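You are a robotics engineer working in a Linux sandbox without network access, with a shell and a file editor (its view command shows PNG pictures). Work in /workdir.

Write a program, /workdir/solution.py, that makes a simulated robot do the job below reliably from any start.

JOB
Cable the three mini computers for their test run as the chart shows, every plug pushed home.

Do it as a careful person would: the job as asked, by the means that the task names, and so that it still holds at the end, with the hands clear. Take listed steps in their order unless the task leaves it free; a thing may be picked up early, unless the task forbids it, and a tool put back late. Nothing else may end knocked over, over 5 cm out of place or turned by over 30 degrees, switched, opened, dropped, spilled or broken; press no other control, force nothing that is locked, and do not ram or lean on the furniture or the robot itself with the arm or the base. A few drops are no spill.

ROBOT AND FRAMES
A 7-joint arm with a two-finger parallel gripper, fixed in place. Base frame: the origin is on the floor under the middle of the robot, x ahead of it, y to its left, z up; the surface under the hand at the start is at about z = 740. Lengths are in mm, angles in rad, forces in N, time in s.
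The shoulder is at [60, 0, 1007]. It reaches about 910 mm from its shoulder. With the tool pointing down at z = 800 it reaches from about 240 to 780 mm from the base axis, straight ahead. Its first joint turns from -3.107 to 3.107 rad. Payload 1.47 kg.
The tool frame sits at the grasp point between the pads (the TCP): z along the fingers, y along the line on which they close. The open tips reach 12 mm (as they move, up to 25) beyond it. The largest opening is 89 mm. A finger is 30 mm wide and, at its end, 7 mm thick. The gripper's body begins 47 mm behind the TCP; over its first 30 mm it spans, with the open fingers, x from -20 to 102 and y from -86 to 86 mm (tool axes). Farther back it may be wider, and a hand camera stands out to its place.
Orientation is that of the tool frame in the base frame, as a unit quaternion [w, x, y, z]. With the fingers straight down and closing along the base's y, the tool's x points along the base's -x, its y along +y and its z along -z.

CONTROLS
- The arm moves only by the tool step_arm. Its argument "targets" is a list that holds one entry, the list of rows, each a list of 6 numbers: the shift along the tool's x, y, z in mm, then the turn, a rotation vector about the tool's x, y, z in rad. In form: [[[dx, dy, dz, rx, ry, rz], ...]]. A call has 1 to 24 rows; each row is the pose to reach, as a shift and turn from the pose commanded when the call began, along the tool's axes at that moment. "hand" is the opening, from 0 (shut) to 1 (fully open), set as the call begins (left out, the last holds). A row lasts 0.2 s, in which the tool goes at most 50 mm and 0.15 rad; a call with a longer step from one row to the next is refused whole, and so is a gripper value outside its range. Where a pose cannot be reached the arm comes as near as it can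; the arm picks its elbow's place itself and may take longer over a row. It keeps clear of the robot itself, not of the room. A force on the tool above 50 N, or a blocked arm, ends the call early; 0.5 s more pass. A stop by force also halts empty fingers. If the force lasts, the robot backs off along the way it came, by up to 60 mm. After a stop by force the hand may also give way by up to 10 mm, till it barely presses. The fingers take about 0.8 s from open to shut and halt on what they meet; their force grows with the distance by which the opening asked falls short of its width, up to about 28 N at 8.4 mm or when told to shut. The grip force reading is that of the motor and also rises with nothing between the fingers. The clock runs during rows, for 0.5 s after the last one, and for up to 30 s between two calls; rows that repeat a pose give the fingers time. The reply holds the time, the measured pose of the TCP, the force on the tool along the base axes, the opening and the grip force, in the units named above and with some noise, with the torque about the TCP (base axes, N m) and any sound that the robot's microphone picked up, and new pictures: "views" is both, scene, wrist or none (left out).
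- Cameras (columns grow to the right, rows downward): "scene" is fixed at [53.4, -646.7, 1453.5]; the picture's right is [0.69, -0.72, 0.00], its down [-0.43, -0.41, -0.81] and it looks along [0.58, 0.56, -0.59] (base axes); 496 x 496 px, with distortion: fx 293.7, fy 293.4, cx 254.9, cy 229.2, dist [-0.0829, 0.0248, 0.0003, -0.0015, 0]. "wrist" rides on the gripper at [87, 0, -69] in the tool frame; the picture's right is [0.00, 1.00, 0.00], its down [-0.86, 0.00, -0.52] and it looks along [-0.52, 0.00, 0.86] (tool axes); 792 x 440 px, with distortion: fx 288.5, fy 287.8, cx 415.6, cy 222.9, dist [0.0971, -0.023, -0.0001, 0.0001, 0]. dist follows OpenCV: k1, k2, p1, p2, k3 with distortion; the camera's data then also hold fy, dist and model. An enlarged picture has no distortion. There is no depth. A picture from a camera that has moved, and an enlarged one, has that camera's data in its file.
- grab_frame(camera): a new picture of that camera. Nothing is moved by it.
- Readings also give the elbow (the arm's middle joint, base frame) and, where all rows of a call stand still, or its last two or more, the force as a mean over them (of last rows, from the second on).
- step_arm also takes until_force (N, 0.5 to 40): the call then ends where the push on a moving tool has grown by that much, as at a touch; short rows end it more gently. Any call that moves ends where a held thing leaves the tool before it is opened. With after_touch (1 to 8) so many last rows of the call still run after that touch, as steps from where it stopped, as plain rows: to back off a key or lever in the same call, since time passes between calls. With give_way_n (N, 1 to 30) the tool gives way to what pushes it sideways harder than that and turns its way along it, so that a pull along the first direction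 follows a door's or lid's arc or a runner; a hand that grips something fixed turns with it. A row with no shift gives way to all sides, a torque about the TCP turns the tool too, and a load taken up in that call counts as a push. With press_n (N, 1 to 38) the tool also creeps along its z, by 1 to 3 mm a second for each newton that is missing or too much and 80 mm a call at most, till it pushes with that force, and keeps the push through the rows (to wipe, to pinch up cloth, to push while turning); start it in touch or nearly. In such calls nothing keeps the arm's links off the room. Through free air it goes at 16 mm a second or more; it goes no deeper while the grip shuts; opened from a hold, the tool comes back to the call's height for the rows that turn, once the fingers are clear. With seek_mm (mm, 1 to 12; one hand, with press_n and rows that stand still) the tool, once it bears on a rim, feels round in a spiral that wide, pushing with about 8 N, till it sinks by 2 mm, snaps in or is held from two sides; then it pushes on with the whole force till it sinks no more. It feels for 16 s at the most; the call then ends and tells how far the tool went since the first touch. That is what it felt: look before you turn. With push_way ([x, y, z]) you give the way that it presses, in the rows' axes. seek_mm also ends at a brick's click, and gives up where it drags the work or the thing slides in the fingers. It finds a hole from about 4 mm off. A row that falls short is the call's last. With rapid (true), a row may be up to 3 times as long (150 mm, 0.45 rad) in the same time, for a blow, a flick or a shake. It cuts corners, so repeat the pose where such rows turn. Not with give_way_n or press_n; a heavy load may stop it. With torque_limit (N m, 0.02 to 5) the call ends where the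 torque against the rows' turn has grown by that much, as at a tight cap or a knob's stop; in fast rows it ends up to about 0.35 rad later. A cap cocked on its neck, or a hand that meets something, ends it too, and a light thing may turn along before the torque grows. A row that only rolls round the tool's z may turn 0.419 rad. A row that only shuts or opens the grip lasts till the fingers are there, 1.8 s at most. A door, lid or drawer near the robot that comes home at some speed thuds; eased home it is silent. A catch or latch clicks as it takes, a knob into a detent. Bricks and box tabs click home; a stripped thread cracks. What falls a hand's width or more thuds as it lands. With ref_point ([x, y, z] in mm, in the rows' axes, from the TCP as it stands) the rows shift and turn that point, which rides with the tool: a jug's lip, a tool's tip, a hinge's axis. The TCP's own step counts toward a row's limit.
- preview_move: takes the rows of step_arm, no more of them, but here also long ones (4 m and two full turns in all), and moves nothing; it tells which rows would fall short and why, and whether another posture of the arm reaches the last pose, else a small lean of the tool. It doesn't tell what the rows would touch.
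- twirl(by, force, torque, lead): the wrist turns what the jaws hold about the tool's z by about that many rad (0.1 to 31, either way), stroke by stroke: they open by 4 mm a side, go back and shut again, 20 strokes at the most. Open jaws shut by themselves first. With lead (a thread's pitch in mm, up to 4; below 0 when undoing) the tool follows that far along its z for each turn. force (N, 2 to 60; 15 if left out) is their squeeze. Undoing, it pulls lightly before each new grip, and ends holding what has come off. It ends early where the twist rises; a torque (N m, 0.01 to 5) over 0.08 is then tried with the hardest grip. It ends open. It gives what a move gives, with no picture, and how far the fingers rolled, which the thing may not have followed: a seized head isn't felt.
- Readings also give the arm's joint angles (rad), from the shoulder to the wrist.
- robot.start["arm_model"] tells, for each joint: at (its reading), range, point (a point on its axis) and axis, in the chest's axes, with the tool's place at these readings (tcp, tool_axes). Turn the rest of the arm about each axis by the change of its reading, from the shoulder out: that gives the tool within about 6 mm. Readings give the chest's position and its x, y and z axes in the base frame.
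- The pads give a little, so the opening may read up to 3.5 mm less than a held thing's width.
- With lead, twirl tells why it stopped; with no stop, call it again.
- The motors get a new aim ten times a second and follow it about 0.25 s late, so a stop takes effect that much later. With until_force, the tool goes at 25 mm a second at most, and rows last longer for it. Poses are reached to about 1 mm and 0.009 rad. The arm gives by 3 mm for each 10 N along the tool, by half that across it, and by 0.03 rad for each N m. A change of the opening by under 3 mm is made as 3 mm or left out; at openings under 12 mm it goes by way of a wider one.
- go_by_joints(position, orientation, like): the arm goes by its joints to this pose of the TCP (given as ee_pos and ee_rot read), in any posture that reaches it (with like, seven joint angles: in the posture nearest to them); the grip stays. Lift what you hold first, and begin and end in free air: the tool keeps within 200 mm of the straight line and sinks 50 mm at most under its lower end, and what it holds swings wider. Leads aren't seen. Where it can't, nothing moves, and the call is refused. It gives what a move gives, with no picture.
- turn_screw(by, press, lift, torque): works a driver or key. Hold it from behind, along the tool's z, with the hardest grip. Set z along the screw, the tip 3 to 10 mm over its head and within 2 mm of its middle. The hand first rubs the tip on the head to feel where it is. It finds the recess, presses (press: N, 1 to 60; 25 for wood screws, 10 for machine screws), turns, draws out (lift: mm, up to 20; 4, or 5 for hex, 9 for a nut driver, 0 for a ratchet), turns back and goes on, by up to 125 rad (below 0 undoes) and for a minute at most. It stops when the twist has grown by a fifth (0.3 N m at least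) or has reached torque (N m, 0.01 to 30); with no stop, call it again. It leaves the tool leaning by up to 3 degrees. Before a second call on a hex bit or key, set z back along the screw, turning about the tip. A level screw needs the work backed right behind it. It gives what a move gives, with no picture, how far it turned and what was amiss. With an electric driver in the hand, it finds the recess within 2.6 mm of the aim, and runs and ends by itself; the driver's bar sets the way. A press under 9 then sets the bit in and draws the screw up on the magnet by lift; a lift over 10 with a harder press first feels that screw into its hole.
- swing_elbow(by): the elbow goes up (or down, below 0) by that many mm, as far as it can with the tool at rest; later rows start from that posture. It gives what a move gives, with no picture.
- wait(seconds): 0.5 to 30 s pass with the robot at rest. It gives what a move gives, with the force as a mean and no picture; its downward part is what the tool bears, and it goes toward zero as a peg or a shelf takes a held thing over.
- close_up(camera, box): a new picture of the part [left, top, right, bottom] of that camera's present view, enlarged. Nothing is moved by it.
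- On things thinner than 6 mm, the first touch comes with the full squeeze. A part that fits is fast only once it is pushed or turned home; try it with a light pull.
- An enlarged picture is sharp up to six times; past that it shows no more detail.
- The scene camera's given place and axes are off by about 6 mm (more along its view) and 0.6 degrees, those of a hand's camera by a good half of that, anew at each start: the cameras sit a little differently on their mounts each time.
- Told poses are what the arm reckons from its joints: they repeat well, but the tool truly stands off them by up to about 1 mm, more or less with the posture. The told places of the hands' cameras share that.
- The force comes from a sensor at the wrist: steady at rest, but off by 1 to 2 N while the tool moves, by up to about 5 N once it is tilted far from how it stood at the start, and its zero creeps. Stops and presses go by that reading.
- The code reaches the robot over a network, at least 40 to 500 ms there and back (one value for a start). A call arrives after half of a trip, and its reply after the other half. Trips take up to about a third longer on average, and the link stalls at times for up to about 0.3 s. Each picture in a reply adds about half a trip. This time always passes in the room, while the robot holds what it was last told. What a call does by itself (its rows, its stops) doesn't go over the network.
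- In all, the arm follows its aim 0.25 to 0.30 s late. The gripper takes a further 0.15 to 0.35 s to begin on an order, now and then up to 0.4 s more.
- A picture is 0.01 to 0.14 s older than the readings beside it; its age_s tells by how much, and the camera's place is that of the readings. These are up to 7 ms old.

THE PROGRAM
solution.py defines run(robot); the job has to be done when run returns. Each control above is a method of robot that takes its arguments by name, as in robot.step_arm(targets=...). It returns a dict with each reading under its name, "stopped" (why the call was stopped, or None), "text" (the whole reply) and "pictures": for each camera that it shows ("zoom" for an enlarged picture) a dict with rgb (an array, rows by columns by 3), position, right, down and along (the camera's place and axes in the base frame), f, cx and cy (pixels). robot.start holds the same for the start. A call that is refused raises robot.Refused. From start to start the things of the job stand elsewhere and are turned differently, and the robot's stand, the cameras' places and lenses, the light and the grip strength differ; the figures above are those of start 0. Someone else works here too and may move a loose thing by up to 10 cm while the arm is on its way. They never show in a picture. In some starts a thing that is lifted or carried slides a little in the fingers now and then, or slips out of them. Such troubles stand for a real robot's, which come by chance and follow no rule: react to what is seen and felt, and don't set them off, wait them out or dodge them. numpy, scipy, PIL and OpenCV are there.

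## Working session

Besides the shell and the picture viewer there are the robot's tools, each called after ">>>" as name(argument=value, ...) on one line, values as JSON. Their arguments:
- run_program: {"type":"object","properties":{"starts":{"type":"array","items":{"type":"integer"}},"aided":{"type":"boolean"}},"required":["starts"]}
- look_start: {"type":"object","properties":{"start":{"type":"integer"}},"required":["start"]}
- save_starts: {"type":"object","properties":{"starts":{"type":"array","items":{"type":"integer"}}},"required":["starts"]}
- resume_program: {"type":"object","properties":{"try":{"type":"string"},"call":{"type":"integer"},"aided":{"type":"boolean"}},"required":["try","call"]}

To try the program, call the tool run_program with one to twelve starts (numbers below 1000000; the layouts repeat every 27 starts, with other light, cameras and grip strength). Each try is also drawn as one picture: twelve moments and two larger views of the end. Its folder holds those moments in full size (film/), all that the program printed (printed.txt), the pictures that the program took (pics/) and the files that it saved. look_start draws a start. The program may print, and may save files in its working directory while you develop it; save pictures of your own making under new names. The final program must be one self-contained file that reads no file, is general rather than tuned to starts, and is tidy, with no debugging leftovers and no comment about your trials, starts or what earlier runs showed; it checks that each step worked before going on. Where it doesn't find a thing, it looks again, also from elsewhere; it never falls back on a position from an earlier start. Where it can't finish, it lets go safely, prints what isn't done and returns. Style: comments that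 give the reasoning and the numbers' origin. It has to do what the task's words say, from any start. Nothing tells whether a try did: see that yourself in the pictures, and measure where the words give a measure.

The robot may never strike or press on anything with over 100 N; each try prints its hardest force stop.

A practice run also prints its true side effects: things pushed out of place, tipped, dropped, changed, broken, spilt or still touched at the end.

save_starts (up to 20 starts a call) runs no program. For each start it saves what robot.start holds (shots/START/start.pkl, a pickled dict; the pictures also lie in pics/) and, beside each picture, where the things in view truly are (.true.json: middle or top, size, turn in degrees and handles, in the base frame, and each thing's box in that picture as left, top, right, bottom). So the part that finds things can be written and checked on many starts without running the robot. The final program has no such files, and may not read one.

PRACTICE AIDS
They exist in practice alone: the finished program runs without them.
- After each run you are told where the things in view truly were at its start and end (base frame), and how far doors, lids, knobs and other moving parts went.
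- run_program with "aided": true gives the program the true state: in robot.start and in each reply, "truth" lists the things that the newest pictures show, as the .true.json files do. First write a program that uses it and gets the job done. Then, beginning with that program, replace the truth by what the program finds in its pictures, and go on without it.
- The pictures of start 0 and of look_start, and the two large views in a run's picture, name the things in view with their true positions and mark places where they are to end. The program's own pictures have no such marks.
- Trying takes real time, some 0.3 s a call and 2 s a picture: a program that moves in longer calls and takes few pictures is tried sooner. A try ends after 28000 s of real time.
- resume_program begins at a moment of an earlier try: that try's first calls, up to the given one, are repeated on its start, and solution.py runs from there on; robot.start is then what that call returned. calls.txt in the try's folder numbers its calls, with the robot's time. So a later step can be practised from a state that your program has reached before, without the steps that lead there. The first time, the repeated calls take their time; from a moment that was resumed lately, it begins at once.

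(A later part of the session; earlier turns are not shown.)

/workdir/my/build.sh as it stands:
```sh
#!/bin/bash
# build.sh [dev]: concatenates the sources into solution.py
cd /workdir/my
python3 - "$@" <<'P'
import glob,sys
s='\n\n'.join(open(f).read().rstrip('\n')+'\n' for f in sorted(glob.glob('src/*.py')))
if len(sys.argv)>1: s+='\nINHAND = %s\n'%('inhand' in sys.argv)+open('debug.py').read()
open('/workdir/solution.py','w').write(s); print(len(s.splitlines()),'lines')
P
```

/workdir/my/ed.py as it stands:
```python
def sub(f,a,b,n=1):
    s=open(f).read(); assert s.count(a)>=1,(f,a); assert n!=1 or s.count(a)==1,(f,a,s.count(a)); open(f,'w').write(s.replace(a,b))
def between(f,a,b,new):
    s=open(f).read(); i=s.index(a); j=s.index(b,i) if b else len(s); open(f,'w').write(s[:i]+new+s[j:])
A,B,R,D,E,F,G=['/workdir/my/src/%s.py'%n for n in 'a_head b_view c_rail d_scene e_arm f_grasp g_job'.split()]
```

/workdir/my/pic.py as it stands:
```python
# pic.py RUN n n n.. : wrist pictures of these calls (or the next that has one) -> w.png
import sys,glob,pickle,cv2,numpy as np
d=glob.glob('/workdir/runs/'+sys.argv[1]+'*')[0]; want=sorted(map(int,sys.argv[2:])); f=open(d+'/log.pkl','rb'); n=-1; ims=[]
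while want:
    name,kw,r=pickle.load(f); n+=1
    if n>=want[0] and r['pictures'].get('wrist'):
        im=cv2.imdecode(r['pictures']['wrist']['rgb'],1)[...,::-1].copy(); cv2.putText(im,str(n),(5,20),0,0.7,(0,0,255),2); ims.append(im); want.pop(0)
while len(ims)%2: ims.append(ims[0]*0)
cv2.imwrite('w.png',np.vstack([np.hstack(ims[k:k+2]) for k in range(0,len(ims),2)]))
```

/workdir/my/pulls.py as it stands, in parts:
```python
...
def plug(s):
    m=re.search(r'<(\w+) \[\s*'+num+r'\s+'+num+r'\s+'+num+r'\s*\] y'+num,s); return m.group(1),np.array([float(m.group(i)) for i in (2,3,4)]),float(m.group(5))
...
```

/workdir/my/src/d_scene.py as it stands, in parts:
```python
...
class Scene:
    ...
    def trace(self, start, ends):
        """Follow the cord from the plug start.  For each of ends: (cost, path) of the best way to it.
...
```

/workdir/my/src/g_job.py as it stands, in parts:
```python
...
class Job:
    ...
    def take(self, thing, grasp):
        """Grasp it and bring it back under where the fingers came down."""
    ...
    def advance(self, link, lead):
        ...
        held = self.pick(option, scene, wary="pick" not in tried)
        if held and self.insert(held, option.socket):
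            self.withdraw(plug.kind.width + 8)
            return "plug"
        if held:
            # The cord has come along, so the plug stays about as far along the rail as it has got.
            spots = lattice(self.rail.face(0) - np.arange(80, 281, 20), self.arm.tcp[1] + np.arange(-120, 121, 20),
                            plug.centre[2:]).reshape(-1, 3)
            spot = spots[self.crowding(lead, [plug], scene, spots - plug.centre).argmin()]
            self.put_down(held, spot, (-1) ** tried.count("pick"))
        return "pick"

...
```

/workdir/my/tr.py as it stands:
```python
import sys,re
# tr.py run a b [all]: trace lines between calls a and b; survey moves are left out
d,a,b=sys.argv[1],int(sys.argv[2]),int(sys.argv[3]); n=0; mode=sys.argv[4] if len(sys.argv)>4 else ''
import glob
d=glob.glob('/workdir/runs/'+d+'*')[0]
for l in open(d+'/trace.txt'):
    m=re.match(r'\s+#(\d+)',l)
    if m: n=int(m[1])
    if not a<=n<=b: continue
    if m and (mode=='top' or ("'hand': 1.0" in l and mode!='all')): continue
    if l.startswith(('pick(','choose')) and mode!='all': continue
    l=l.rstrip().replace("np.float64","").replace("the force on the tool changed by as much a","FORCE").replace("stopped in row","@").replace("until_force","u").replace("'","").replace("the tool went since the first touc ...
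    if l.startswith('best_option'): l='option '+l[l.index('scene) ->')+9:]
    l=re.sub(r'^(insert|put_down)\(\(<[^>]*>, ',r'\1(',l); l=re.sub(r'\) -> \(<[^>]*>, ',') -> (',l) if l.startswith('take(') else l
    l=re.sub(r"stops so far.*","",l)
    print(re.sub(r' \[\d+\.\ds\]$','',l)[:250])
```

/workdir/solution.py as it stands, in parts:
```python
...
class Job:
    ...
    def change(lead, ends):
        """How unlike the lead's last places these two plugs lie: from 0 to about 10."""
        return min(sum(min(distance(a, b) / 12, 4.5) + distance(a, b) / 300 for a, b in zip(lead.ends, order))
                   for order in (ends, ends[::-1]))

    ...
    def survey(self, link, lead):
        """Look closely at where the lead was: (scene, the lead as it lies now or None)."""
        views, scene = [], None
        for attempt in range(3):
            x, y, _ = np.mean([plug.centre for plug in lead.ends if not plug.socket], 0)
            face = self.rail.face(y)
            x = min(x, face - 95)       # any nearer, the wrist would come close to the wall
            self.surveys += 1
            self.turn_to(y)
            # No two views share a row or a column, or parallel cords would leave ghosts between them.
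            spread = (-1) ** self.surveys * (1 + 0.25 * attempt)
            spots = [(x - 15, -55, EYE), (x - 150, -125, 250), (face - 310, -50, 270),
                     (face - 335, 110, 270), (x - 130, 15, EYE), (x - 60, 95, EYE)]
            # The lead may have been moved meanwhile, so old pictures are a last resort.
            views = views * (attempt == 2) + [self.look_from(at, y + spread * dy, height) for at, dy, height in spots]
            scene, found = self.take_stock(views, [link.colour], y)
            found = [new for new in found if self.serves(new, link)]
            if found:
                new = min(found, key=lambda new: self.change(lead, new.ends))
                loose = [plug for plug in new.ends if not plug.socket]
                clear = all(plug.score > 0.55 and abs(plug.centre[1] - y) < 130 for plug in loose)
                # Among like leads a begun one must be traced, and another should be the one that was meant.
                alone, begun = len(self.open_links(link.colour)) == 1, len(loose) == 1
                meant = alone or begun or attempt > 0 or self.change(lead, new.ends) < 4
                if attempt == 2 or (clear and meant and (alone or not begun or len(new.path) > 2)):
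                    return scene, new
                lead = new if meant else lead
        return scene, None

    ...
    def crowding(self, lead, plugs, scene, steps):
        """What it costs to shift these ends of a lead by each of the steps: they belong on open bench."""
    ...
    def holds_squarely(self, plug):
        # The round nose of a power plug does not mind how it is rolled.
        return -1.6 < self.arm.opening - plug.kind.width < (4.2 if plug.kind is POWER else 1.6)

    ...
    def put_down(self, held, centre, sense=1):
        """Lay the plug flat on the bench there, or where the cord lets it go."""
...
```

```bash
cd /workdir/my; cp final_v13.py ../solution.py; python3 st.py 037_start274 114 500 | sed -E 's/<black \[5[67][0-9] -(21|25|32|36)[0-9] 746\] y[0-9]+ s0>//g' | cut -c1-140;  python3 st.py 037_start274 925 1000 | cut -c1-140
```

```text
114 ALL 5 leads
114 == RED 12V-HUB A
122 near   n78   n2
128 near   n2   n78
134 near   n78   n78 <black [617 -78 746] y-72 s0> <black [560 -145 747] y-73 s0> n2
134   opt  (0.44, , HUB A, 1, <grasp c0 b6 (5, 5) t0 e[0 0]>)
139   take , <grasp c0 b6 (5, 5) t0 e[0 0]> 
150   insert  True
152 == RED 12V-HUB A
158 near <black [580 -200 746] y24 s0> <HUB A> n78 <black [618 -78 746] y-72 s0> <black [560 -145 747] y-73 s0> n2   n78
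158   opt  (1.44, <black [580 -200 746] y24 s0>, RED 12V, 1, <grasp c0 b6 (5, 5) t0 e[0 0]>)
163   take <black [580 -201 746] y25 s0>, <grasp c0 b6 (5, 5) t0 e[0 0]> 
175   insert  True
177 == NETWORK 2-GREEN NET
183 near <green [611 200 750] y-130 s0> <green [625 166 746] y76 s0> n2
191 near
197 near <green [609 200 753] y49 s0> <green [620 165 752] y72 s0> n78
197   opt  (24.62, <green [609 200 753] y49 s0>, NETWORK 2, 0, <grasp c22 b6 (6, 2) t0 FLIP e[-35 35]>)
204   take <green [537 90 754] y61 s0>, <grasp c6 b0 (10, 10) t0 e[0 0]> 
209   pull_out  True
209 == NETWORK 2-GREEN NET
217 near <green [587 209 751] y62 p-5 r-14 s0> <green [618 179 746] y69 s0> n78
217   opt  (24.22, <green [587 209 751] y62 p-5 r-14 s0>, NETWORK 2, 0, <grasp c22 b6 (5, 5) t0 FLIP e[-35 35]>)
227   take <green [554 147 756] y63 s0>, <grasp c3 b0 (10, 10) t0 e[-36 0]> FAIL
227   pull_out  True
227 == NETWORK 2-GREEN NET
235 near <green [604 212 746] y66 s0> <green [620 186 746] y72 s0> n79
235   opt  (26.97, <green [604 212 746] y66 s0>, NETWORK 2, 0, <grasp c25 b6 (6, 2) t0 FLIP e[-35 35]>)
235 == NETWORK 2-GREEN NET
241 near <green [604 212 746] y67 s0> <green [620 187 746] y72 s0> n79
241   opt  (30.40, <green [604 212 746] y67 s0>, NETWORK 2, 0, <grasp c28 b6 (5, 5) t0 shallowFLIP e[-35 35]>)
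253   take <green [561 122 750] y64 s0>, <grasp c7 b0 (10, 10) t0 e[-17 -17]> 
258   pull_out  True
272 ALL 4 leads
272 == NETWORK 2-GREEN NET
278 near <green [592 207 748] y63 s0> <green [607 186 749] y56 s0> n2
278   opt  (33.67, <green [592 207 748] y63 s0>, NETWORK 2, 0, <grasp c31 b6 (6, 2) t0 shallowFLIP e[-35 35]>)
285   take <green [526 51 777] y57 s0>, <grasp c-0 b0 (10, 10) t0 e[0 0]> 
290   pull_out  True
304 ALL 5 leads
304 == NETWORK 2-GREEN NET
310 near <green [558 165 746] y55 s0> <green [583 96 748] y36 s0> n79
310   opt  (3.76, <green [558 165 746] y55 s0>, NETWORK 2, 0, <grasp c1 b6 (5, 5) t0 FLIP e[-17 17]>)
320   take <green [558 165 746] y54 s0>, <grasp c1 b6 (5, 5) t0 FLIP e[-17 17]> 
345   insert  True
360   press_again  None
360 == NETWORK 2-GREEN NET
366 near <NETWORK 2> <green [608 129 751] y6 p-15 r12 s0> n78
366   opt  (2.08, <green [608 129 751] y6 p-15 r12 s0>, GREEN NET, -1, <grasp c1 b6 (5, 5) t0 e[-12 0]>)
374   take <green [608 129 751] y5 p-14 r12 s0>, <grasp c1 b6 (5, 5) t0 e[-12 0]> 
375   insert  False
380   put_down  None
380 == NETWORK 2-GREEN NET
386 near <NETWORK 2> <green [431 101 746] y13 s0> n79
386   opt  (6.02, <green [431 101 746] y13 s0>, GREEN NET, -1, <grasp c4 b6 (2, 6) t0 e[-0 -12]>)
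391   take <green [398 56 751] y-14 s0>, <grasp c-1 b0 (10, 10) t0 e[0 0]> 
395   pull_out  True
395 == NETWORK 2-GREEN NET
401 near <NETWORK 2> <green [398 87 749] y58 p-1 r11 s0> n79
401   opt  (2.88, <green [398 87 749] y58 p-1 r11 s0>, GREEN NET, 1, <grasp c1 b6 (5, 5) t0 e[17 -17]>)
411   take <green [398 87 749] y58 p-2 r10 s0>, <grasp c1 b6 (5, 5) t0 e[17 -17]> 
412   insert  False
417   put_down  None
417 == NETWORK 2-GREEN NET
423 near <NETWORK 2> <green [428 55 746] y53 s0> n79
423   opt  (1.17, <green [428 55 746] y53 s0>, GREEN NET, 1, <grasp c0 b6 (5, 5) t0 e[0 0]>)
428   take <green [428 55 746] y53 s0>, <grasp c0 b6 (5, 5) t0 e[0 0]> 
429   insert  False
434   put_down  None
448 ALL 5 leads
448 == NETWORK 2-GREEN NET
454 near <NETWORK 2> <green [452 66 746] y23 s0> n79
454   opt  (1.07, <green [452 66 746] y23 s0>, GREEN NET, -1, <grasp c0 b6 (5, 5) t0 e[0 0]>)
459   take <green [452 66 746] y23 s0>, <grasp c0 b6 (5, 5) t0 e[0 0]> 
466   put_down  None
466   pull_out  True
466 == NETWORK 2-GREEN NET
474 near <NETWORK 2> <green [426 57 746] y20 s0> n79
474   opt  (1.18, <green [426 57 746] y20 s0>, GREEN NET, -1, <grasp c0 b6 (5, 5) t0 e[0 0]>)
479   take <green [426 58 746] y21 s0>, <grasp c0 b6 (5, 5) t0 e[0 0]> 
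480   insert  False
487   put_down  None
487 == BLUE 12V-HUB C
495 near   n78
495   opt  (0.49, , HUB C, 1, <grasp c0 b6 (5, 5) t0 e[0 0]>)
500   take , <grasp c0 b6 (5, 5) t0 e[0 0]> 
929   insert  True
931 == NETWORK 2-GREEN NET
937 near <NETWORK 2> <green [472 6 746] y5 s0> n79
943 near <NETWORK 2> <green [471 6 748] y5 s0> n79
943   opt  (1.96, <green [471 6 748] y5 s0>, GREEN NET, -1, <grasp c1 b6 (6, 2) t0 e[0 0]>)
948   take <green [471 6 746] y5 s0>, <grasp c1 b6 (6, 2) t0 e[0 0]> 
949   insert  False
956   put_down  None
956 == NETWORK 2-GREEN NET
964 near <NETWORK 2> <green [434 53 746] y-28 s0> n2
964   opt  (1.68, <green [434 53 746] y-28 s0>, GREEN NET, -1, <grasp c0 b6 (5, 5) t0 e[0 0]>)
969   take <green [434 53 746] y-28 s0>, <grasp c0 b6 (5, 5) t0 e[0 0]> 
976   put_down  None
976   pull_out  True
990 ALL <NETWORK 2> <green [433 52 748] y-31 s0> n78
```

```bash
cd /workdir/my; python3 tr.py 037_start274 367 487 | grep -v "^option\|take_stock" | cut -c1-150 | grep -E "hand: 0.0|insert|tipping|put_down|^take" ;  python3 tr.py 037_start274 940 976 | grep -E "hand: 0.0|insert|tipping|put_down|^take" | cut -c1-150; python3 tr.py 037_start274 454 466 | cut -c1-150; python3 pic.py 037_start274 381 382 418 419 449 450
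```

```text
#372 982s {hand: 0.0} [603.0, 127.9, 770.8] F [0.3, 0.2, -1.1] op 18.3 j 0.058 -2.902
take(<green [608.6 129.  751.9] y5 p-14 r12 s0.76 >, <grasp c1.4 b6 (5, 5) t0.24  e[-12.   0.]>) -> ([-6.1  0.  18.5], 0.24, False)
insert([-6.1  0.  18.5], 0.24, False), GREEN NET) -> False
put_down([-6.1  0.  18.5], 0.24, False), [430.3  68.1 751.9], 1) -> None
#391 1037s {hand: 0.0} [396.6, 57.0, 767.3] F [0.4, 0.6, -1.1] op 3.2 j 0.178 -2.615
take(<green [398.2  56.4 751.4] y-14 p-0 r0 s0.00 >, <grasp c-1.0 b0 (10, 10) t0.08  e[0. 0.]>) -> ([-0.8 -0.  15.8], 0.08, False)
#409 1085s {hand: 0.0} [393.2, 78.9, 769.3] F [0.2, 0.5, -1.0] op 19.7 j 0.421 1.847
take(<green [398.3  87.6 749. ] y58 p-2 r10 s0.88 >, <grasp c1.7 b6 (5, 5) t0.24  e[ 17. -17.]>) -> ([-6.1  0.  21.6], 0.24, False)
insert([-6.1  0.  21.6], 0.24, False), GREEN NET) -> False
put_down([-6.1  0.  21.6], 0.24, False), [430.3  41.6 749. ], -1) -> None
#428 1134s {hand: 0.0} [424.7, 49.1, 767.0] F [0.5, 0.2, -0.8] op 18.0 j -0.108 2.231
take(<green [428.7  55.6 746.6] y53 p-0 r0 s0.94 >, <grasp c0.2 b6 (5, 5) t0.08  e[0. 0.]>) -> ([-5.9  0.  20.7], 0.08, False)
insert([-5.9  0.  20.7], 0.08, False), GREEN NET) -> False
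put_down([-5.9  0.  20.7], 0.08, False), [450.3 -10.6 746.6], 1) -> None
#459 1232s {hand: 0.0} [445.5, 62.5, 766.8] F [0.5, 0.6, -0.8] op 13.3 j 1.993 -2.784
take(<green [452.8  66.  746.6] y23 p-0 r-0 s0.69 >, <grasp c0.2 b6 (5, 5) t0.08  e[0. 0.]>) -> ([-6.5  0.  20.8], 0.08, False)
tipping_pose((<green [452.8  66.  746.6] y23 p-0 r0 s0.69 >, [-6.5  0.  20.8], 0.08, False), [436.5   8.2 746.6], 1) -> ([428.3  -7.  776.5], [[-1.   
put_down([-6.5  0.  20.8], 0.08, False), [436.5   8.2 746.6]) -> None
#479 1282s {hand: 0.0} [419.3, 55.2, 767.4] F [0.7, 0.7, -1.1] op 12.8 j 1.84 -2.775
take(<green [426.2  58.  746.6] y21 p-0 r-0 s0.57 >, <grasp c0.2 b6 (5, 5) t0.08  e[0. 0.]>) -> ([-5.9  0.  21.3], 0.08, False)
insert([-5.9  0.  21.3], 0.08, False), GREEN NET) -> False
tipping_pose((<green [426.2  58.  746.6] y21 p0 r-0 s0.57 >, [-5.9  0.  21.3], 0.08, False), [430.3  -5.5 746.6], -1) -> ([422.8  10.1 776.9], [[-1.  
put_down([-5.9  0.  21.3], 0.08, False), [430.3  -5.5 746.6], -1) -> None
take_stock(6 views, (4), 6.46) -> (scene, (Lead(<green [615.8 212.8 787.1] y0 p0 r0 s0.90 NETWORK 2> <green [471.1   6.7 748. ] y5 p-3 r-6 s0.84 > n79
#948 2574s {hand: 0.0} [463.5, 7.0, 767.2] F [0.2, -0.4, 2.3] op 12.8 j 2.098 -2.738
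take(<green [471.5   6.8 746.6] y5 p-0 r-0 s0.84 >, <grasp c1.2 b6 (6, 2) t0.08  e[0. 0.]>) -> ([-6.1 -0.  21.3], 0.09, False)
insert([-6.1 -0.  21.3], 0.09, False), GREEN NET) -> False
tipping_pose((<green [471.5   6.8 746.6] y5 p-0 r-0 s0.84 >, [-6.1 -0.  21.3], 0.09, False), [430.3  47.8 746.6], 1) -> ([423.7  31.6 776.8], [[-1.  -
put_down([-6.1 -0.  21.3], 0.09, False), [430.3  47.8 746.6], 1) -> None
take_stock(6 views, (4), 48.20) -> (scene, (Lead(<green [615.8 212.8 787.1] y0 p0 r0 s0.90 NETWORK 2> <green [434.4  53.1 746.6] y-28 p-0 r0 s0.79 > n
#969 2628s {hand: 0.0} [422.1, 59.6, 769.7] F [0.5, 1.5, -0.3] op 13.3 j -0.398 -1.51
take(<green [434.4  53.1 746.6] y-28 p-0 r0 s0.79 >, <grasp c0.6 b6 (5, 5) t0.32  e[0. 0.]>) -> ([-6.5 -0.  26.1], 0.31, False)
tipping_pose((<green [434.4  53.1 746.6] y-28 p-0 r0 s0.79 >, [-6.5 -0.  26.1], 0.31, False), [423.2 112.  746.6], 1) -> ([402.7 103.4 778.2], [[-0.7 
put_down([-6.5 -0.  26.1], 0.31, False), [423.2 112.  746.6]) -> None
take_stock(6 views, (4), 66.15) -> (scene, (Lead(<green [615.8 212.8 787.1] y0 p0 r0 s0.90 NETWORK 2> <green [452.8  66.  746.6] y23 p-0 r-0 s0.69 > n
option  (1.07, <green [452.8  66.  746.6] y23 p-0 r-0 s0.69 >, GREEN NET, -1, <grasp c0.2 b6 (5, 5) t0.08  e[0. 0.]>)
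is_buried(NETWORK 2-GREEN NET, Lead(<green [615.8 212.8 787.1] y0 p0 r0 s0.90 NETWORK 2> <green [452.8  66.  746.6] y23 p-0 r-0 s0.69 > n79), scene) -
is_buried(NETWORK 2-GREEN NET, Lead(<green [615.8 212.8 787.1] y0 p0 r0 s0.90 NETWORK 2> <green [452.8  66.  746.6] y23 p-0 r-0 s0.69 > n79), scene) -
#456 1225s {hand: (0.28)} [439.7, 59.9, 846.4] F [0.4, 0.6, -0.9] op 25.2 j 1.279 -3.058
#457 1229s {u: 5.0} [444.8, 62.3, 783.4] F [0.3, 0.6, -1.0] op 25.2 j 1.96 -2.979
#458 1231s {u: 4} [445.5, 62.4, 766.8] F [0.6, 0.5, -0.8] op 25.2 j 1.991 -2.786
#459 1232s {hand: 0.0} [445.5, 62.5, 766.8] F [0.5, 0.6, -0.8] op 13.3 j 1.993 -2.784
take(<green [452.8  66.  746.6] y23 p-0 r-0 s0.69 >, <grasp c0.2 b6 (5, 5) t0.08  e[0. 0.]>) -> ([-6.5  0.  20.8], 0.08, False)
tipping_pose((<green [452.8  66.  746.6] y23 p-0 r0 s0.69 >, [-6.5  0.  20.8], 0.08, False), [436.5   8.2 746.6], 1) -> ([428.3  -7.  776.5], [[-1.   
 [ 0.1  0.7  0.7]
 [-0.1  0.8 -0.7]])
#460 1237s {u: 5.0} [427.6, -6.5, 837.0] F [0.8, 1.0, -1.0] op 13.3 j 1.189 -2.927
#461 1239s {u: 4} [427.5, -6.4, 790.2] F [0.4, 0.9, -0.9] op 13.3 j 1.208 -2.932
#462 1242s {u: 4} [427.7, -6.5, 776.1] F [0.4, 0.7, -0.7] op 13.3 j 1.218 -2.946
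#463 1244s {hand: 0.25} [427.7, -6.5, 776.2] F [0.5, 0.8, -0.7] op 22.0 j 1.218 -2.946
#464 1246s {u: 5.0} [425.0, -33.6, 799.0] F [0.6, 0.8, -0.7] op 22.0 j 1.166 -2.981
#465 1249s {u: 5.0} [424.9, -33.4, 869.1] F [0.3, 0.6, -1.1] op 22.0 j 1.307 -2.829
#466 1250s {hand: 0.3} [424.7, -33.1, 868.9] F [0.3, 0.6, -1.0] op 27.3 j 1.307 -2.833
put_down([-6.5  0.  20.8], 0.08, False), [436.5   8.2 746.6]) -> None
pull_out(NETWORK 2-GREEN NET, Lead(<green [615.8 212.8 787.1] y0 p0 r0 s0.90 NETWORK 2> <green [435.8   8.8 746.6] y23 p-0 r0 s0.69 > n79), <green [43
```

View /workdir/my/w.png

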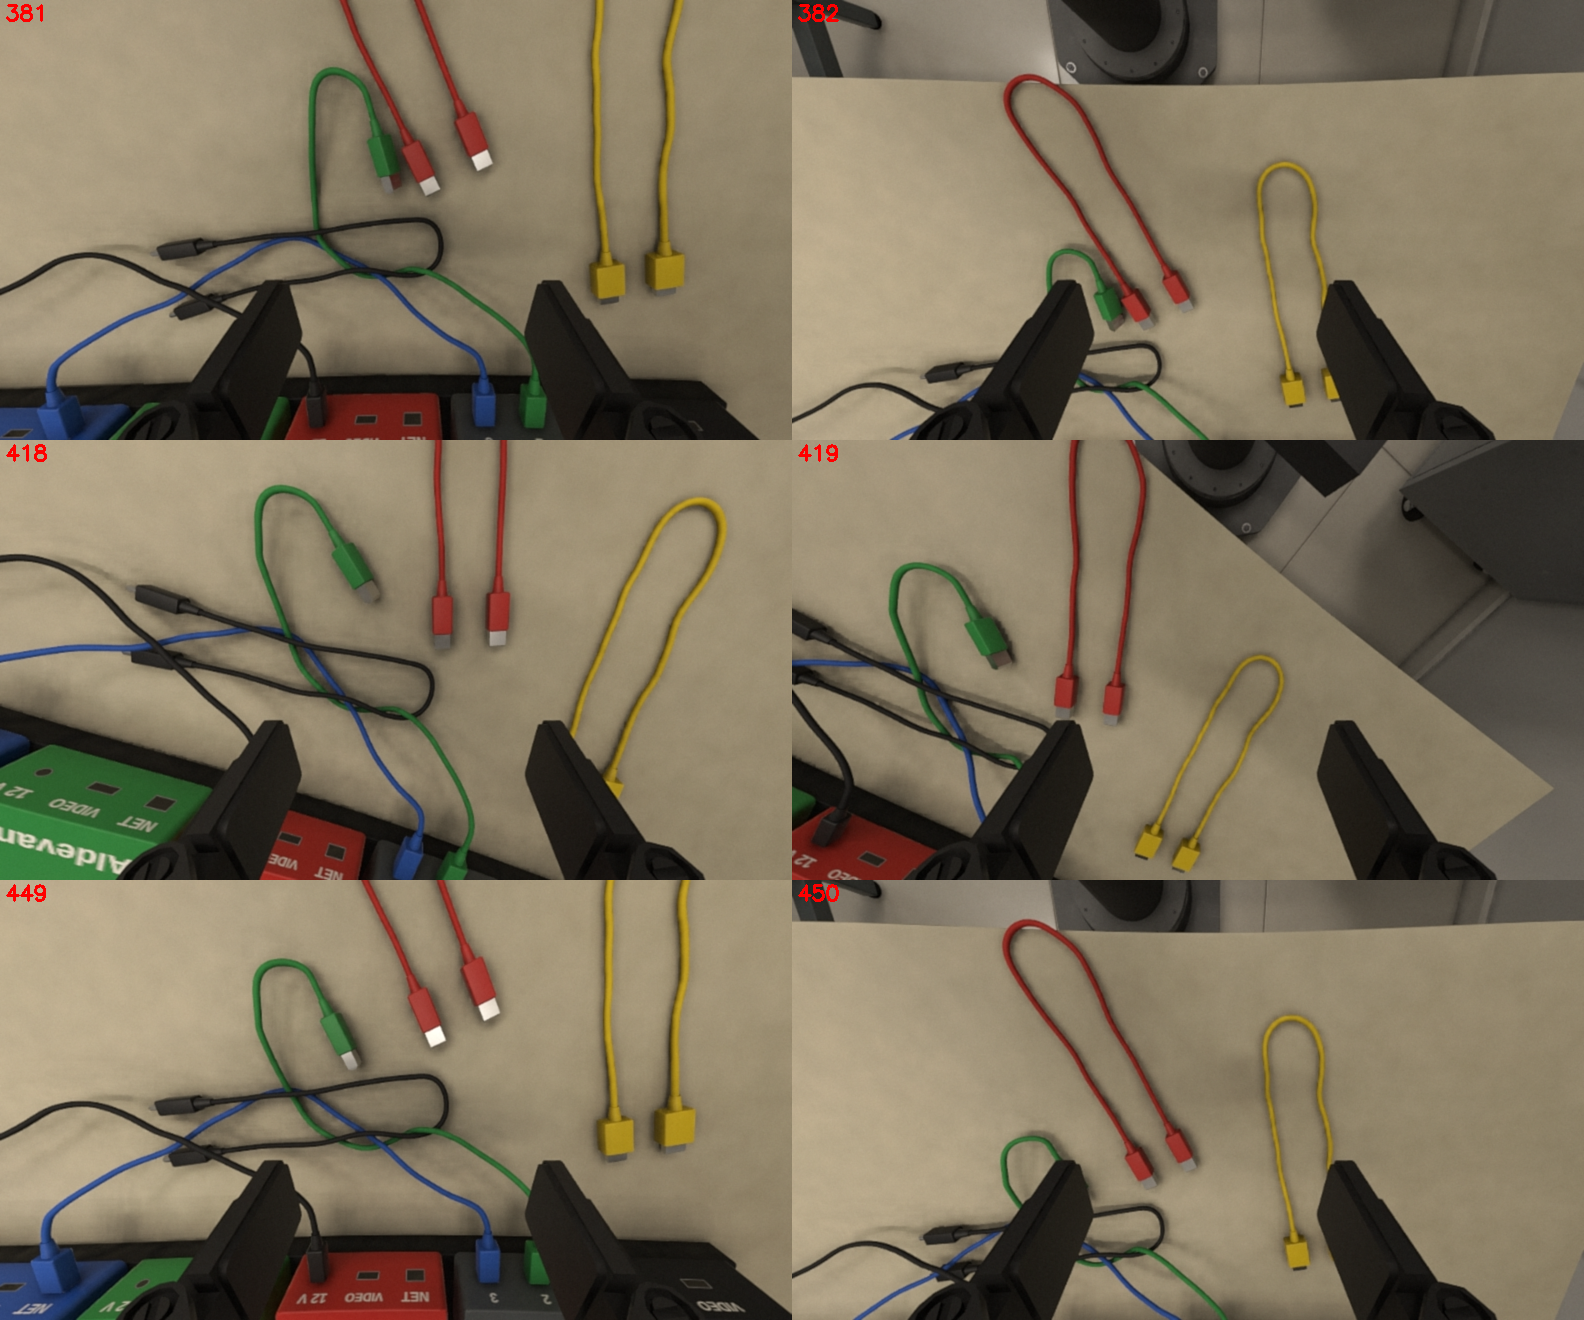

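```bash
cd /workdir/my; python3 st.py 037_start220 135 860 | sed -E 's/<black \[5[67][0-9] -(21|25|32|36)[0-9] 746\] y[0-9]+ s0>//g' | grep -v "==" | grep -vE "yellow|<red" | cut -c1-130; python3 - <<'E'
import glob,re,collections,numpy as np
W={'yellow':(21,12),'black':(12,12)}
C=collections.Counter()
for d in sorted(glob.glob('/workdir/runs/0[23]*_start*')):
    if d.split('/')[-1][:3]<'027': continue
    try: ls=open(d+'/trace.txt').read().splitlines()
    except: continue
    lay=int(d.split('start')[1])%27
    for i,l in enumerate(ls):
        m=re.match(r'insert\(\(<(\w+).*-> (\w+)',l)
        if not m: continue
        j=i-1
        while not ls[j].startswith('take('): j-=1
        calls=[s for s in ls[j:i] if '#' in s[:8]]; k=j-1
        while 'op ' not in ls[k]: k-=1
        op=float(re.search(r'op (\S+)',ls[k])[1]); w,h=W.get(m[1],(15,13))
        kind='ok' if m[2]=='True' else 'side' if op<w-1.6 else 'corner' if op>w+(4.2 if w==12 else 1.6) else 'carry' if len(calls)<6 else 'later'
        C['woven' if lay in(4,21) else 'plain',kind]+=1
for k in sorted(C): print(k,C[k])
E
```

```text
135 ALL 5 leads
141 near   n78   n2
147 near   n78   n2
153 near   n78   n79 <black [618 -79 746] y-72 s0> <black [556 -145 746] y-80 s0> n2
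153   opt  (0.54, , HUB A, 1, <grasp c0 b6 (5, 5) t0 e[0 0]>)
158   take , <grasp c0 b6 (5, 5) t0 e[0 0]> 
170   insert  True
178 near <black [580 -201 746] y24 s0> <HUB A> n78   n79 <black [618 -80 746] y-72 s0> <black [556 -146 746] y-80 s0> n2
178   opt  (1.44, <black [580 -201 746] y24 s0>, RED 12V, 1, <grasp c0 b6 (5, 5) t0 e[0 0]>)
183   take <black [580 -201 746] y24 s0>, <grasp c0 b6 (5, 5) t0 e[0 0]> 
194   insert  True
202 near <green [613 200 749] y46 s0> <green [622 148 748] y-77 s0> n2
210 near
216 near <green [611 200 750] y48 p-6 r-18 s0> <green [620 166 751] y72 s0> n79
216   opt  (25.98, <green [611 200 750] y48 p-6 r-18 s0>, NETWORK 2, 0, <grasp c24 b6 (6, 2) t0 FLIP e[-35 35]>)
223   take <green [532 79 753] y58 s0>, <grasp c4 b0 (10, 10) t0 e[0 0]> 
227   pull_out  True
235 near <green [491 221 746] y80 s0> <green [614 181 746] y57 s0> n79
235   opt  (2.79, <green [491 221 746] y80 s0>, NETWORK 2, 0, <grasp c0 b6 (5, 5) t0 FLIP e[0 0]>)
242   take <green [491 221 746] y80 s0>, <grasp c0 b6 (5, 5) t0 FLIP e[0 0]> 
254   insert  True
264 near
270 near <NETWORK 2> <green [623 178 746] y84 s0> n79
270   opt  (41.72, <green [623 178 746] y84 s0>, GREEN NET, 1, <grasp c40 b21 (2.5, 2.5) t0 shallow e[-50 0]>)
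280   take <green [547 46 760] y27 s0>, <grasp c2 b0 (10, 10) t0 e[-17 17]> 
285   pull_out  True
293 near <NETWORK 2> <green [610 192 746] y70 s0> n78
293   opt  (39.19, <green [610 192 746] y70 s0>, GREEN NET, 1, <grasp c38 b14 (5, 5) t0 e[-35 -35]>)
300   take <green [569 101 751] y60 s0>, <grasp c-0 b0 (10, 5) t0 e[0 0]> 
305   pull_out  True
313 near <green [588 202 746] y73 s0> <NETWORK 2> n79
313   opt  (26.28, <green [588 202 746] y73 s0>, GREEN NET, 1, <grasp c25 b6 (6, 2) t0 shallow e[-35 35]>)
319 near <green [588 202 746] y74 s0> <NETWORK 2> n79
319   opt  (26.23, <green [588 202 746] y74 s0>, GREEN NET, 1, <grasp c25 b6 (6, 2) t0 e[-35 35]>)
326   take <green [548 97 753] y71 s0>, <grasp c-0 b0 (5, 10) t0 e[0 0]> 
331   pull_out  True
345 ALL 4 leads
351 near <green [564 202 746] y80 s0> <NETWORK 2> n79
351   opt  (23.11, <green [564 202 746] y80 s0>, GREEN NET, 1, <grasp c22 b6 (5, 5) t0 e[-35 35]>)
358   take <green [527 50 755] y62 s0>, <grasp c6 b0 (2, 6) t0 e[0 0]> 
363   pull_out  True
371 near <green [570 197 746] y72 s0> <NETWORK 2> n2
371   opt  (8.88, <green [570 197 746] y72 s0>, GREEN NET, 1, <grasp c7 b18 (6, 2) t0 shallow e[-35 35]>)
382   take <green [570 197 746] y72 s0>, <grasp c7 b18 (6, 2) t0 shallow e[-35 35]> FAIL
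388 near   n78 <black [507 -72 746] y87 s0> <black [514 -73 769] y73 s0> n2
388   opt  (0.49, , HUB C, 1, <grasp c0 b6 (5, 5) t0 e[0 0]>)
393   take , <grasp c0 b6 (5, 5) t0 e[0 0]> 
406   insert  True
414 near <black [610 -310 746] y-4 s0> <HUB C> n79
414   opt  (23.07, <black [610 -310 746] y-4 s0>, BLUE 12V, 1, <grasp c22 b6 (5, 5) t0 e[-50 0]>)
419   take <black [540 -303 742] y-9 s0>, <grasp c-1 b0 (10, 10) t0 e[0 0]> 
423   pull_out  True
429 near <black [486 -171 746] y50 s0> <HUB C> n79 <black [520 -48 746] y-71 s0> <black [507 -62 748] y-95 s0> n2
429   opt  (0.86, <black [486 -171 746] y50 s0>, BLUE 12V, 1, <grasp c0 b6 (5, 5) t0 e[0 0]>)
434   take <black [486 -171 746] y50 s0>, <grasp c0 b6 (5, 5) t0 e[0 0]> 
446   insert  True
454 near
460 near <black [510 -47 750] y69 p16 r-2 s0> <black [507 -62 746] y-96 s0> n2
466 near <black [510 -46 753] y72 s0> <black [507 -63 747] y-95 s0> n2
466   opt  (9.40, <black [510 -46 753] y72 s0>, GREEN 12V, 1, <grasp c6 b21 (5, 5) t0 shallow e[0 0]>)
466   buried
471   take <black [505 -99 750] y82 s0>, <grasp c-1 b0 (10, 10) t0 e[0 0]> 
476   pull_out  True
482 near <black [509 -62 746] y85 s0> <black [513 -49 746] y66 s0> n2
488 near <black [511 -48 749] y73 p13 r2 s0> <black [509 -63 746] y-95 s0> n2
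494 near <black [511 -48 751] y73 p11 r4 s0> <black [509 -62 746] y-95 s0> n2
494   opt  (5.31, <black [511 -48 751] y73 p11 r4 s0>, GREEN 12V, 1, <grasp c2 b21 (5, 5) t0 e[0 0]>)
503 near <black [518 -54 753] y65 s0> <black [509 -62 746] y-98 s0> n2
509 near <black [508 -62 746] y87 s0> <black [517 -53 755] y61 s0> n2
515 near <black [511 -48 751] y73 s0> <black [509 -62 746] y-95 s0> n2
515   opt  (5.92, <black [511 -48 751] y73 s0>, GREEN 12V, 1, <grasp c3 b21 (5, 5) t0 e[0 0]>)
520   take <black [512 -47 746] y72 s0>, <grasp c3 b21 (5, 5) t0 e[0 0]> 
544   insert  False
549   put_down  None
574   insert  True
618   insert  True
637   press_again  None
643 near <black [550 -7 746] y149 s0> <black [587 5 746] y114 s0> n2
649 near <black [591 -11 746] y-86 s0> <black [551 -7 746] y149 s0> n2
649   opt  (31.04, <black [591 -11 746] y-86 s0>, GREEN 12V, -1, <grasp c28 b18 (2, 6) t0 shallow e[-35 35]>)
649   buried
654   take <black [569 68 758] y-81 s0>, <grasp c6 b0 (2, 6) t0 e[0 0]> 
659   pull_out  True
675 ALL 3 leads
681 near <black [591 3 746] y-66 s0> <black [548 -0 747] y170 p1 r-16 s0> n82
681   opt  (23.71, <black [548 -0 747] y170 p1 r-16 s0>, HUB B, 1, <grasp c22 b6 (5, 5) t0 e[-50 0]>)
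681   buried
688   take <black [542 81 756] y-67 s0>, <grasp c2 b0 (2.5, 2.5) t0 e[0 0]> 
692   pull_out  True
718   insert  True
747   insert  True
755 near
763 near
771 near
787 ALL <NETWORK 2> <green [616 156 746] y64 s0> n79 <black [586 7 746] y-50 s0> <black [483 3 747] y-169 p-5 r-12 s0> n2
793 near <black [585 8 746] y-49 s0> <black [483 3 748] y-168 p-5 r-14 s0> n2
793   opt  (13.61, <black [585 8 746] y-49 s0>, GREEN 12V, -1, <grasp c11 b18 (2, 6) t0 shallow e[0 50]>)
793   buried
800   take <black [459 116 746] y-88 s0>, <grasp c-1 b0 (10, 10) t0 e[0 0]> 
805   pull_out  True
811 near <black [597 54 746] y-30 s0> <black [490 26 750] y-122 s0> n80
817 near <black [597 54 746] y-31 s0> <black [490 26 749] y-121 s0> n80
823 near <black [596 54 747] y-28 s0> <black [490 26 749] y-119 s0> n80
823   opt  (6.55, <black [596 54 747] y-28 s0>, GREEN 12V, -1, <grasp c3 b18 (5, 5) t0 e[0 12]>)
823   buried
823   buried
828   take <black [401 144 760] y38 s0>, <grasp c-1 b0 (10, 10) t0 e[0 0]> 
833   pull_out  True
849 ALL <NETWORK 2> <green [607 162 748] y44 s0> n2
855 near
('plain', 'carry') 7
('plain', 'later') 2
('plain', 'ok') 408
('woven', 'carry') 23
('woven', 'corner') 9
('woven', 'later') 3
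('woven', 'ok') 185
('woven', 'side') 13
```

```bash
cd /workdir/my; python3 st.py 037_start156 160 640 | grep -v "==" | cut -c1-130 | awk '!($2=="near" && NF==2)'; python3 pic.py 037_start156 166 213 214 322
```

```text
162 ALL 5 leads
168 near <red [592 80 750] y-19 p-12 r-4 s0> <red [573 55 747] y-22 s0> n78
168   opt  (2.71, <red [573 55 747] y-22 s0>, RED NET, -1, <grasp c2 b6 (5, 5) t0 e[-0 -50]>)
180   take <red [573 55 747] y-22 s0>, <grasp c2 b6 (5, 5) t0 e[-0 -50]> 
193   insert  True
201 near <red [602 111 750] y6 p-13 r-1 s0> <RED NET> n79
201   opt  (21.63, <red [602 111 750] y6 p-13 r-1 s0>, NETWORK 1, -1, <grasp c21 b6 (5, 5) t0 e[-17 17]>)
206   take <red [492 90 760] y13 s0>, <grasp c-1 b0 (10, 10) t0 e[0 0]> 
210   pull_out  True
244 ALL 4 leads
278 ALL 4 leads
288   inspect  None
320 ALL 4 leads
327   take <red [287 36 745] y-35 s0>, <grasp c-1 b0 (10, 10) t0 e[0 0]> 
331   pull_out  True
331   recover  None
345 ALL 5 leads
351 near <red [336 -3 747] y126 s0> <RED NET> n78
351   opt  (2.96, <red [336 -3 747] y126 s0>, NETWORK 1, 1, <grasp c1 b6 (5, 5) t0 e[-0 -24]>)
359   take <red [336 -3 747] y125 s0>, <grasp c1 b6 (5, 5) t0 e[-0 -24]> 
375   insert  True
391 ALL 4 leads
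397 near <green [500 15 747] y107 s0> <green [521 13 747] y82 s0> n78
397   opt  (6.48, <green [500 15 747] y107 s0>, NETWORK 2, 1, <grasp c5 b6 (6, 2) t0 shallow e[-25 -25]>)
404   take <green [517 -155 752] y82 s0>, <grasp c1 b0 (6, 2) t0 e[0 0]> 
408   pull_out  True
442 ALL 4 leads
476 ALL 3 leads
486   inspect  None
520 ALL 3 leads
528   take <green [498 -181 747] y77 s0>, <grasp c1 b0 (10, 10) t0 e[-0 -36]> 
532   pull_out  True
532   recover  None
546 ALL 4 leads
552 near <green [502 -46 749] y102 s0> <green [542 -18 766] y79 s0> n79
552   opt  (4.86, <green [542 -18 766] y79 s0>, GREEN NET, 1, <grasp c4 b6 (2, 6) t0 shallow e[0 0]>)
559   take <green [496 -222 749] y-47 s0>, <grasp c0 b0 (2, 6) t0 e[0 0]> 
563   pull_out  True
577 ALL 3 leads
583 near <green [513 -56 753] y75 p2 r-17 s0> <green [521 -80 764] y40 p23 r-8 s0> n79
595 near <green [514 -57 750] y73 p-7 r-14 s0> <green [520 -80 764] y39 p21 r-14 s0> n79
595   opt  (4.54, <green [520 -80 764] y39 p21 r-14 s0>, GREEN NET, 1, <grasp c4 b10 (5, 5) t0 shallow e[-8 -8]>)
600   take <green [442 -137 743] y33 s0>, <grasp c-1 b0 (10, 10) t0 e[0 0]> 
604   pull_out  True
618 ALL 4 leads
626 near <green [521 -79 749] y29 s0> <green [473 -89 747] y-11 s0> n79
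626   opt  (2.46, <green [473 -89 747] y-11 s0>, GREEN NET, 1, <grasp c1 b14 (6, 2) t0 e[0 0]>)
631   take <green [473 -89 747] y-11 s0>, <grasp c1 b14 (6, 2) t0 e[0 0]> 
```

View /workdir/my/w.png

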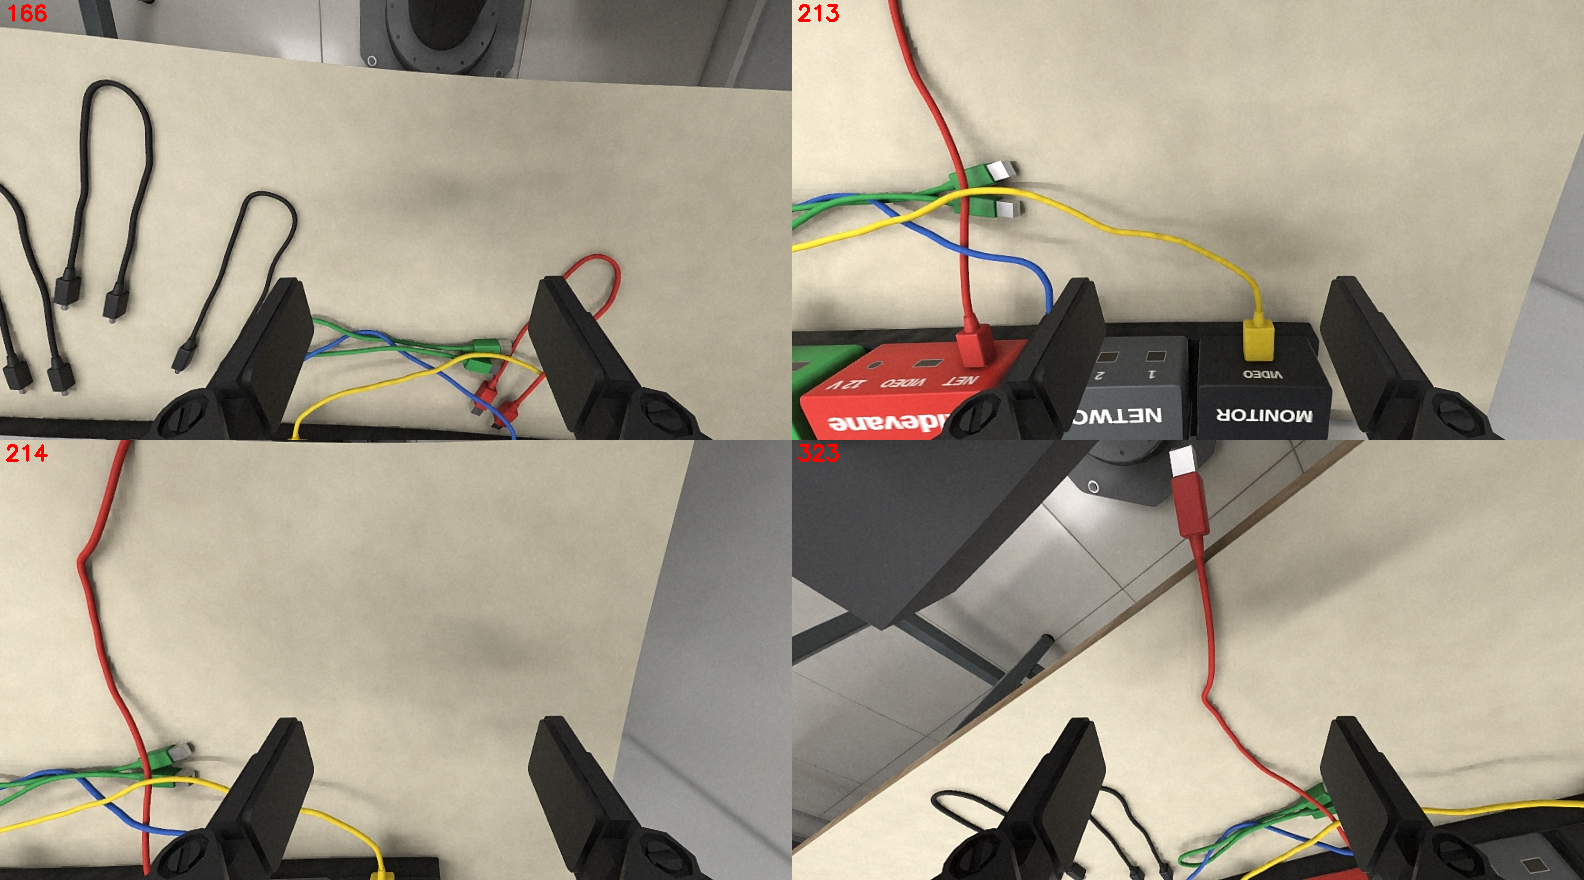

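```bash
cd /workdir/my; cp -r src src_v16; cat > e1.py <<'E'
exec(open('ed.py').read())
sub(G,"meant = alone or begun or attempt > 0 or self.change(lead, new.ends) < 4","meant = alone or begun or (attempt > 0 and link not in self.woven) or self.change(lead, new.ends) < 4")
sub(G,'''            spot = spots[self.crowding(lead, [plug], scene, spots - plug.centre).argmin()]
            self.put_down(held, spot, (-1) ** tried.count("pick"))
''','''            costs = self.crowding(lead, [plug], scene, spots - plug.centre)
            if not self.holds_squarely(plug):      # a twisted cord would roll it again if it lay as before
                self.used.append(plug.centre)
                costs += 3 * (cKDTree(self.used).query(spots)[0] < 70)
            self.put_down(held, spots[costs.argmin()], (-1) ** tried.count("pick"))
''')
E
python3 e1.py; ./build.sh dev; echo "STEPS=50" >> ../solution.py; python3 -c "import ast;ast.parse(open('/workdir/solution.py').read())"
```

```text
1826 lines
```

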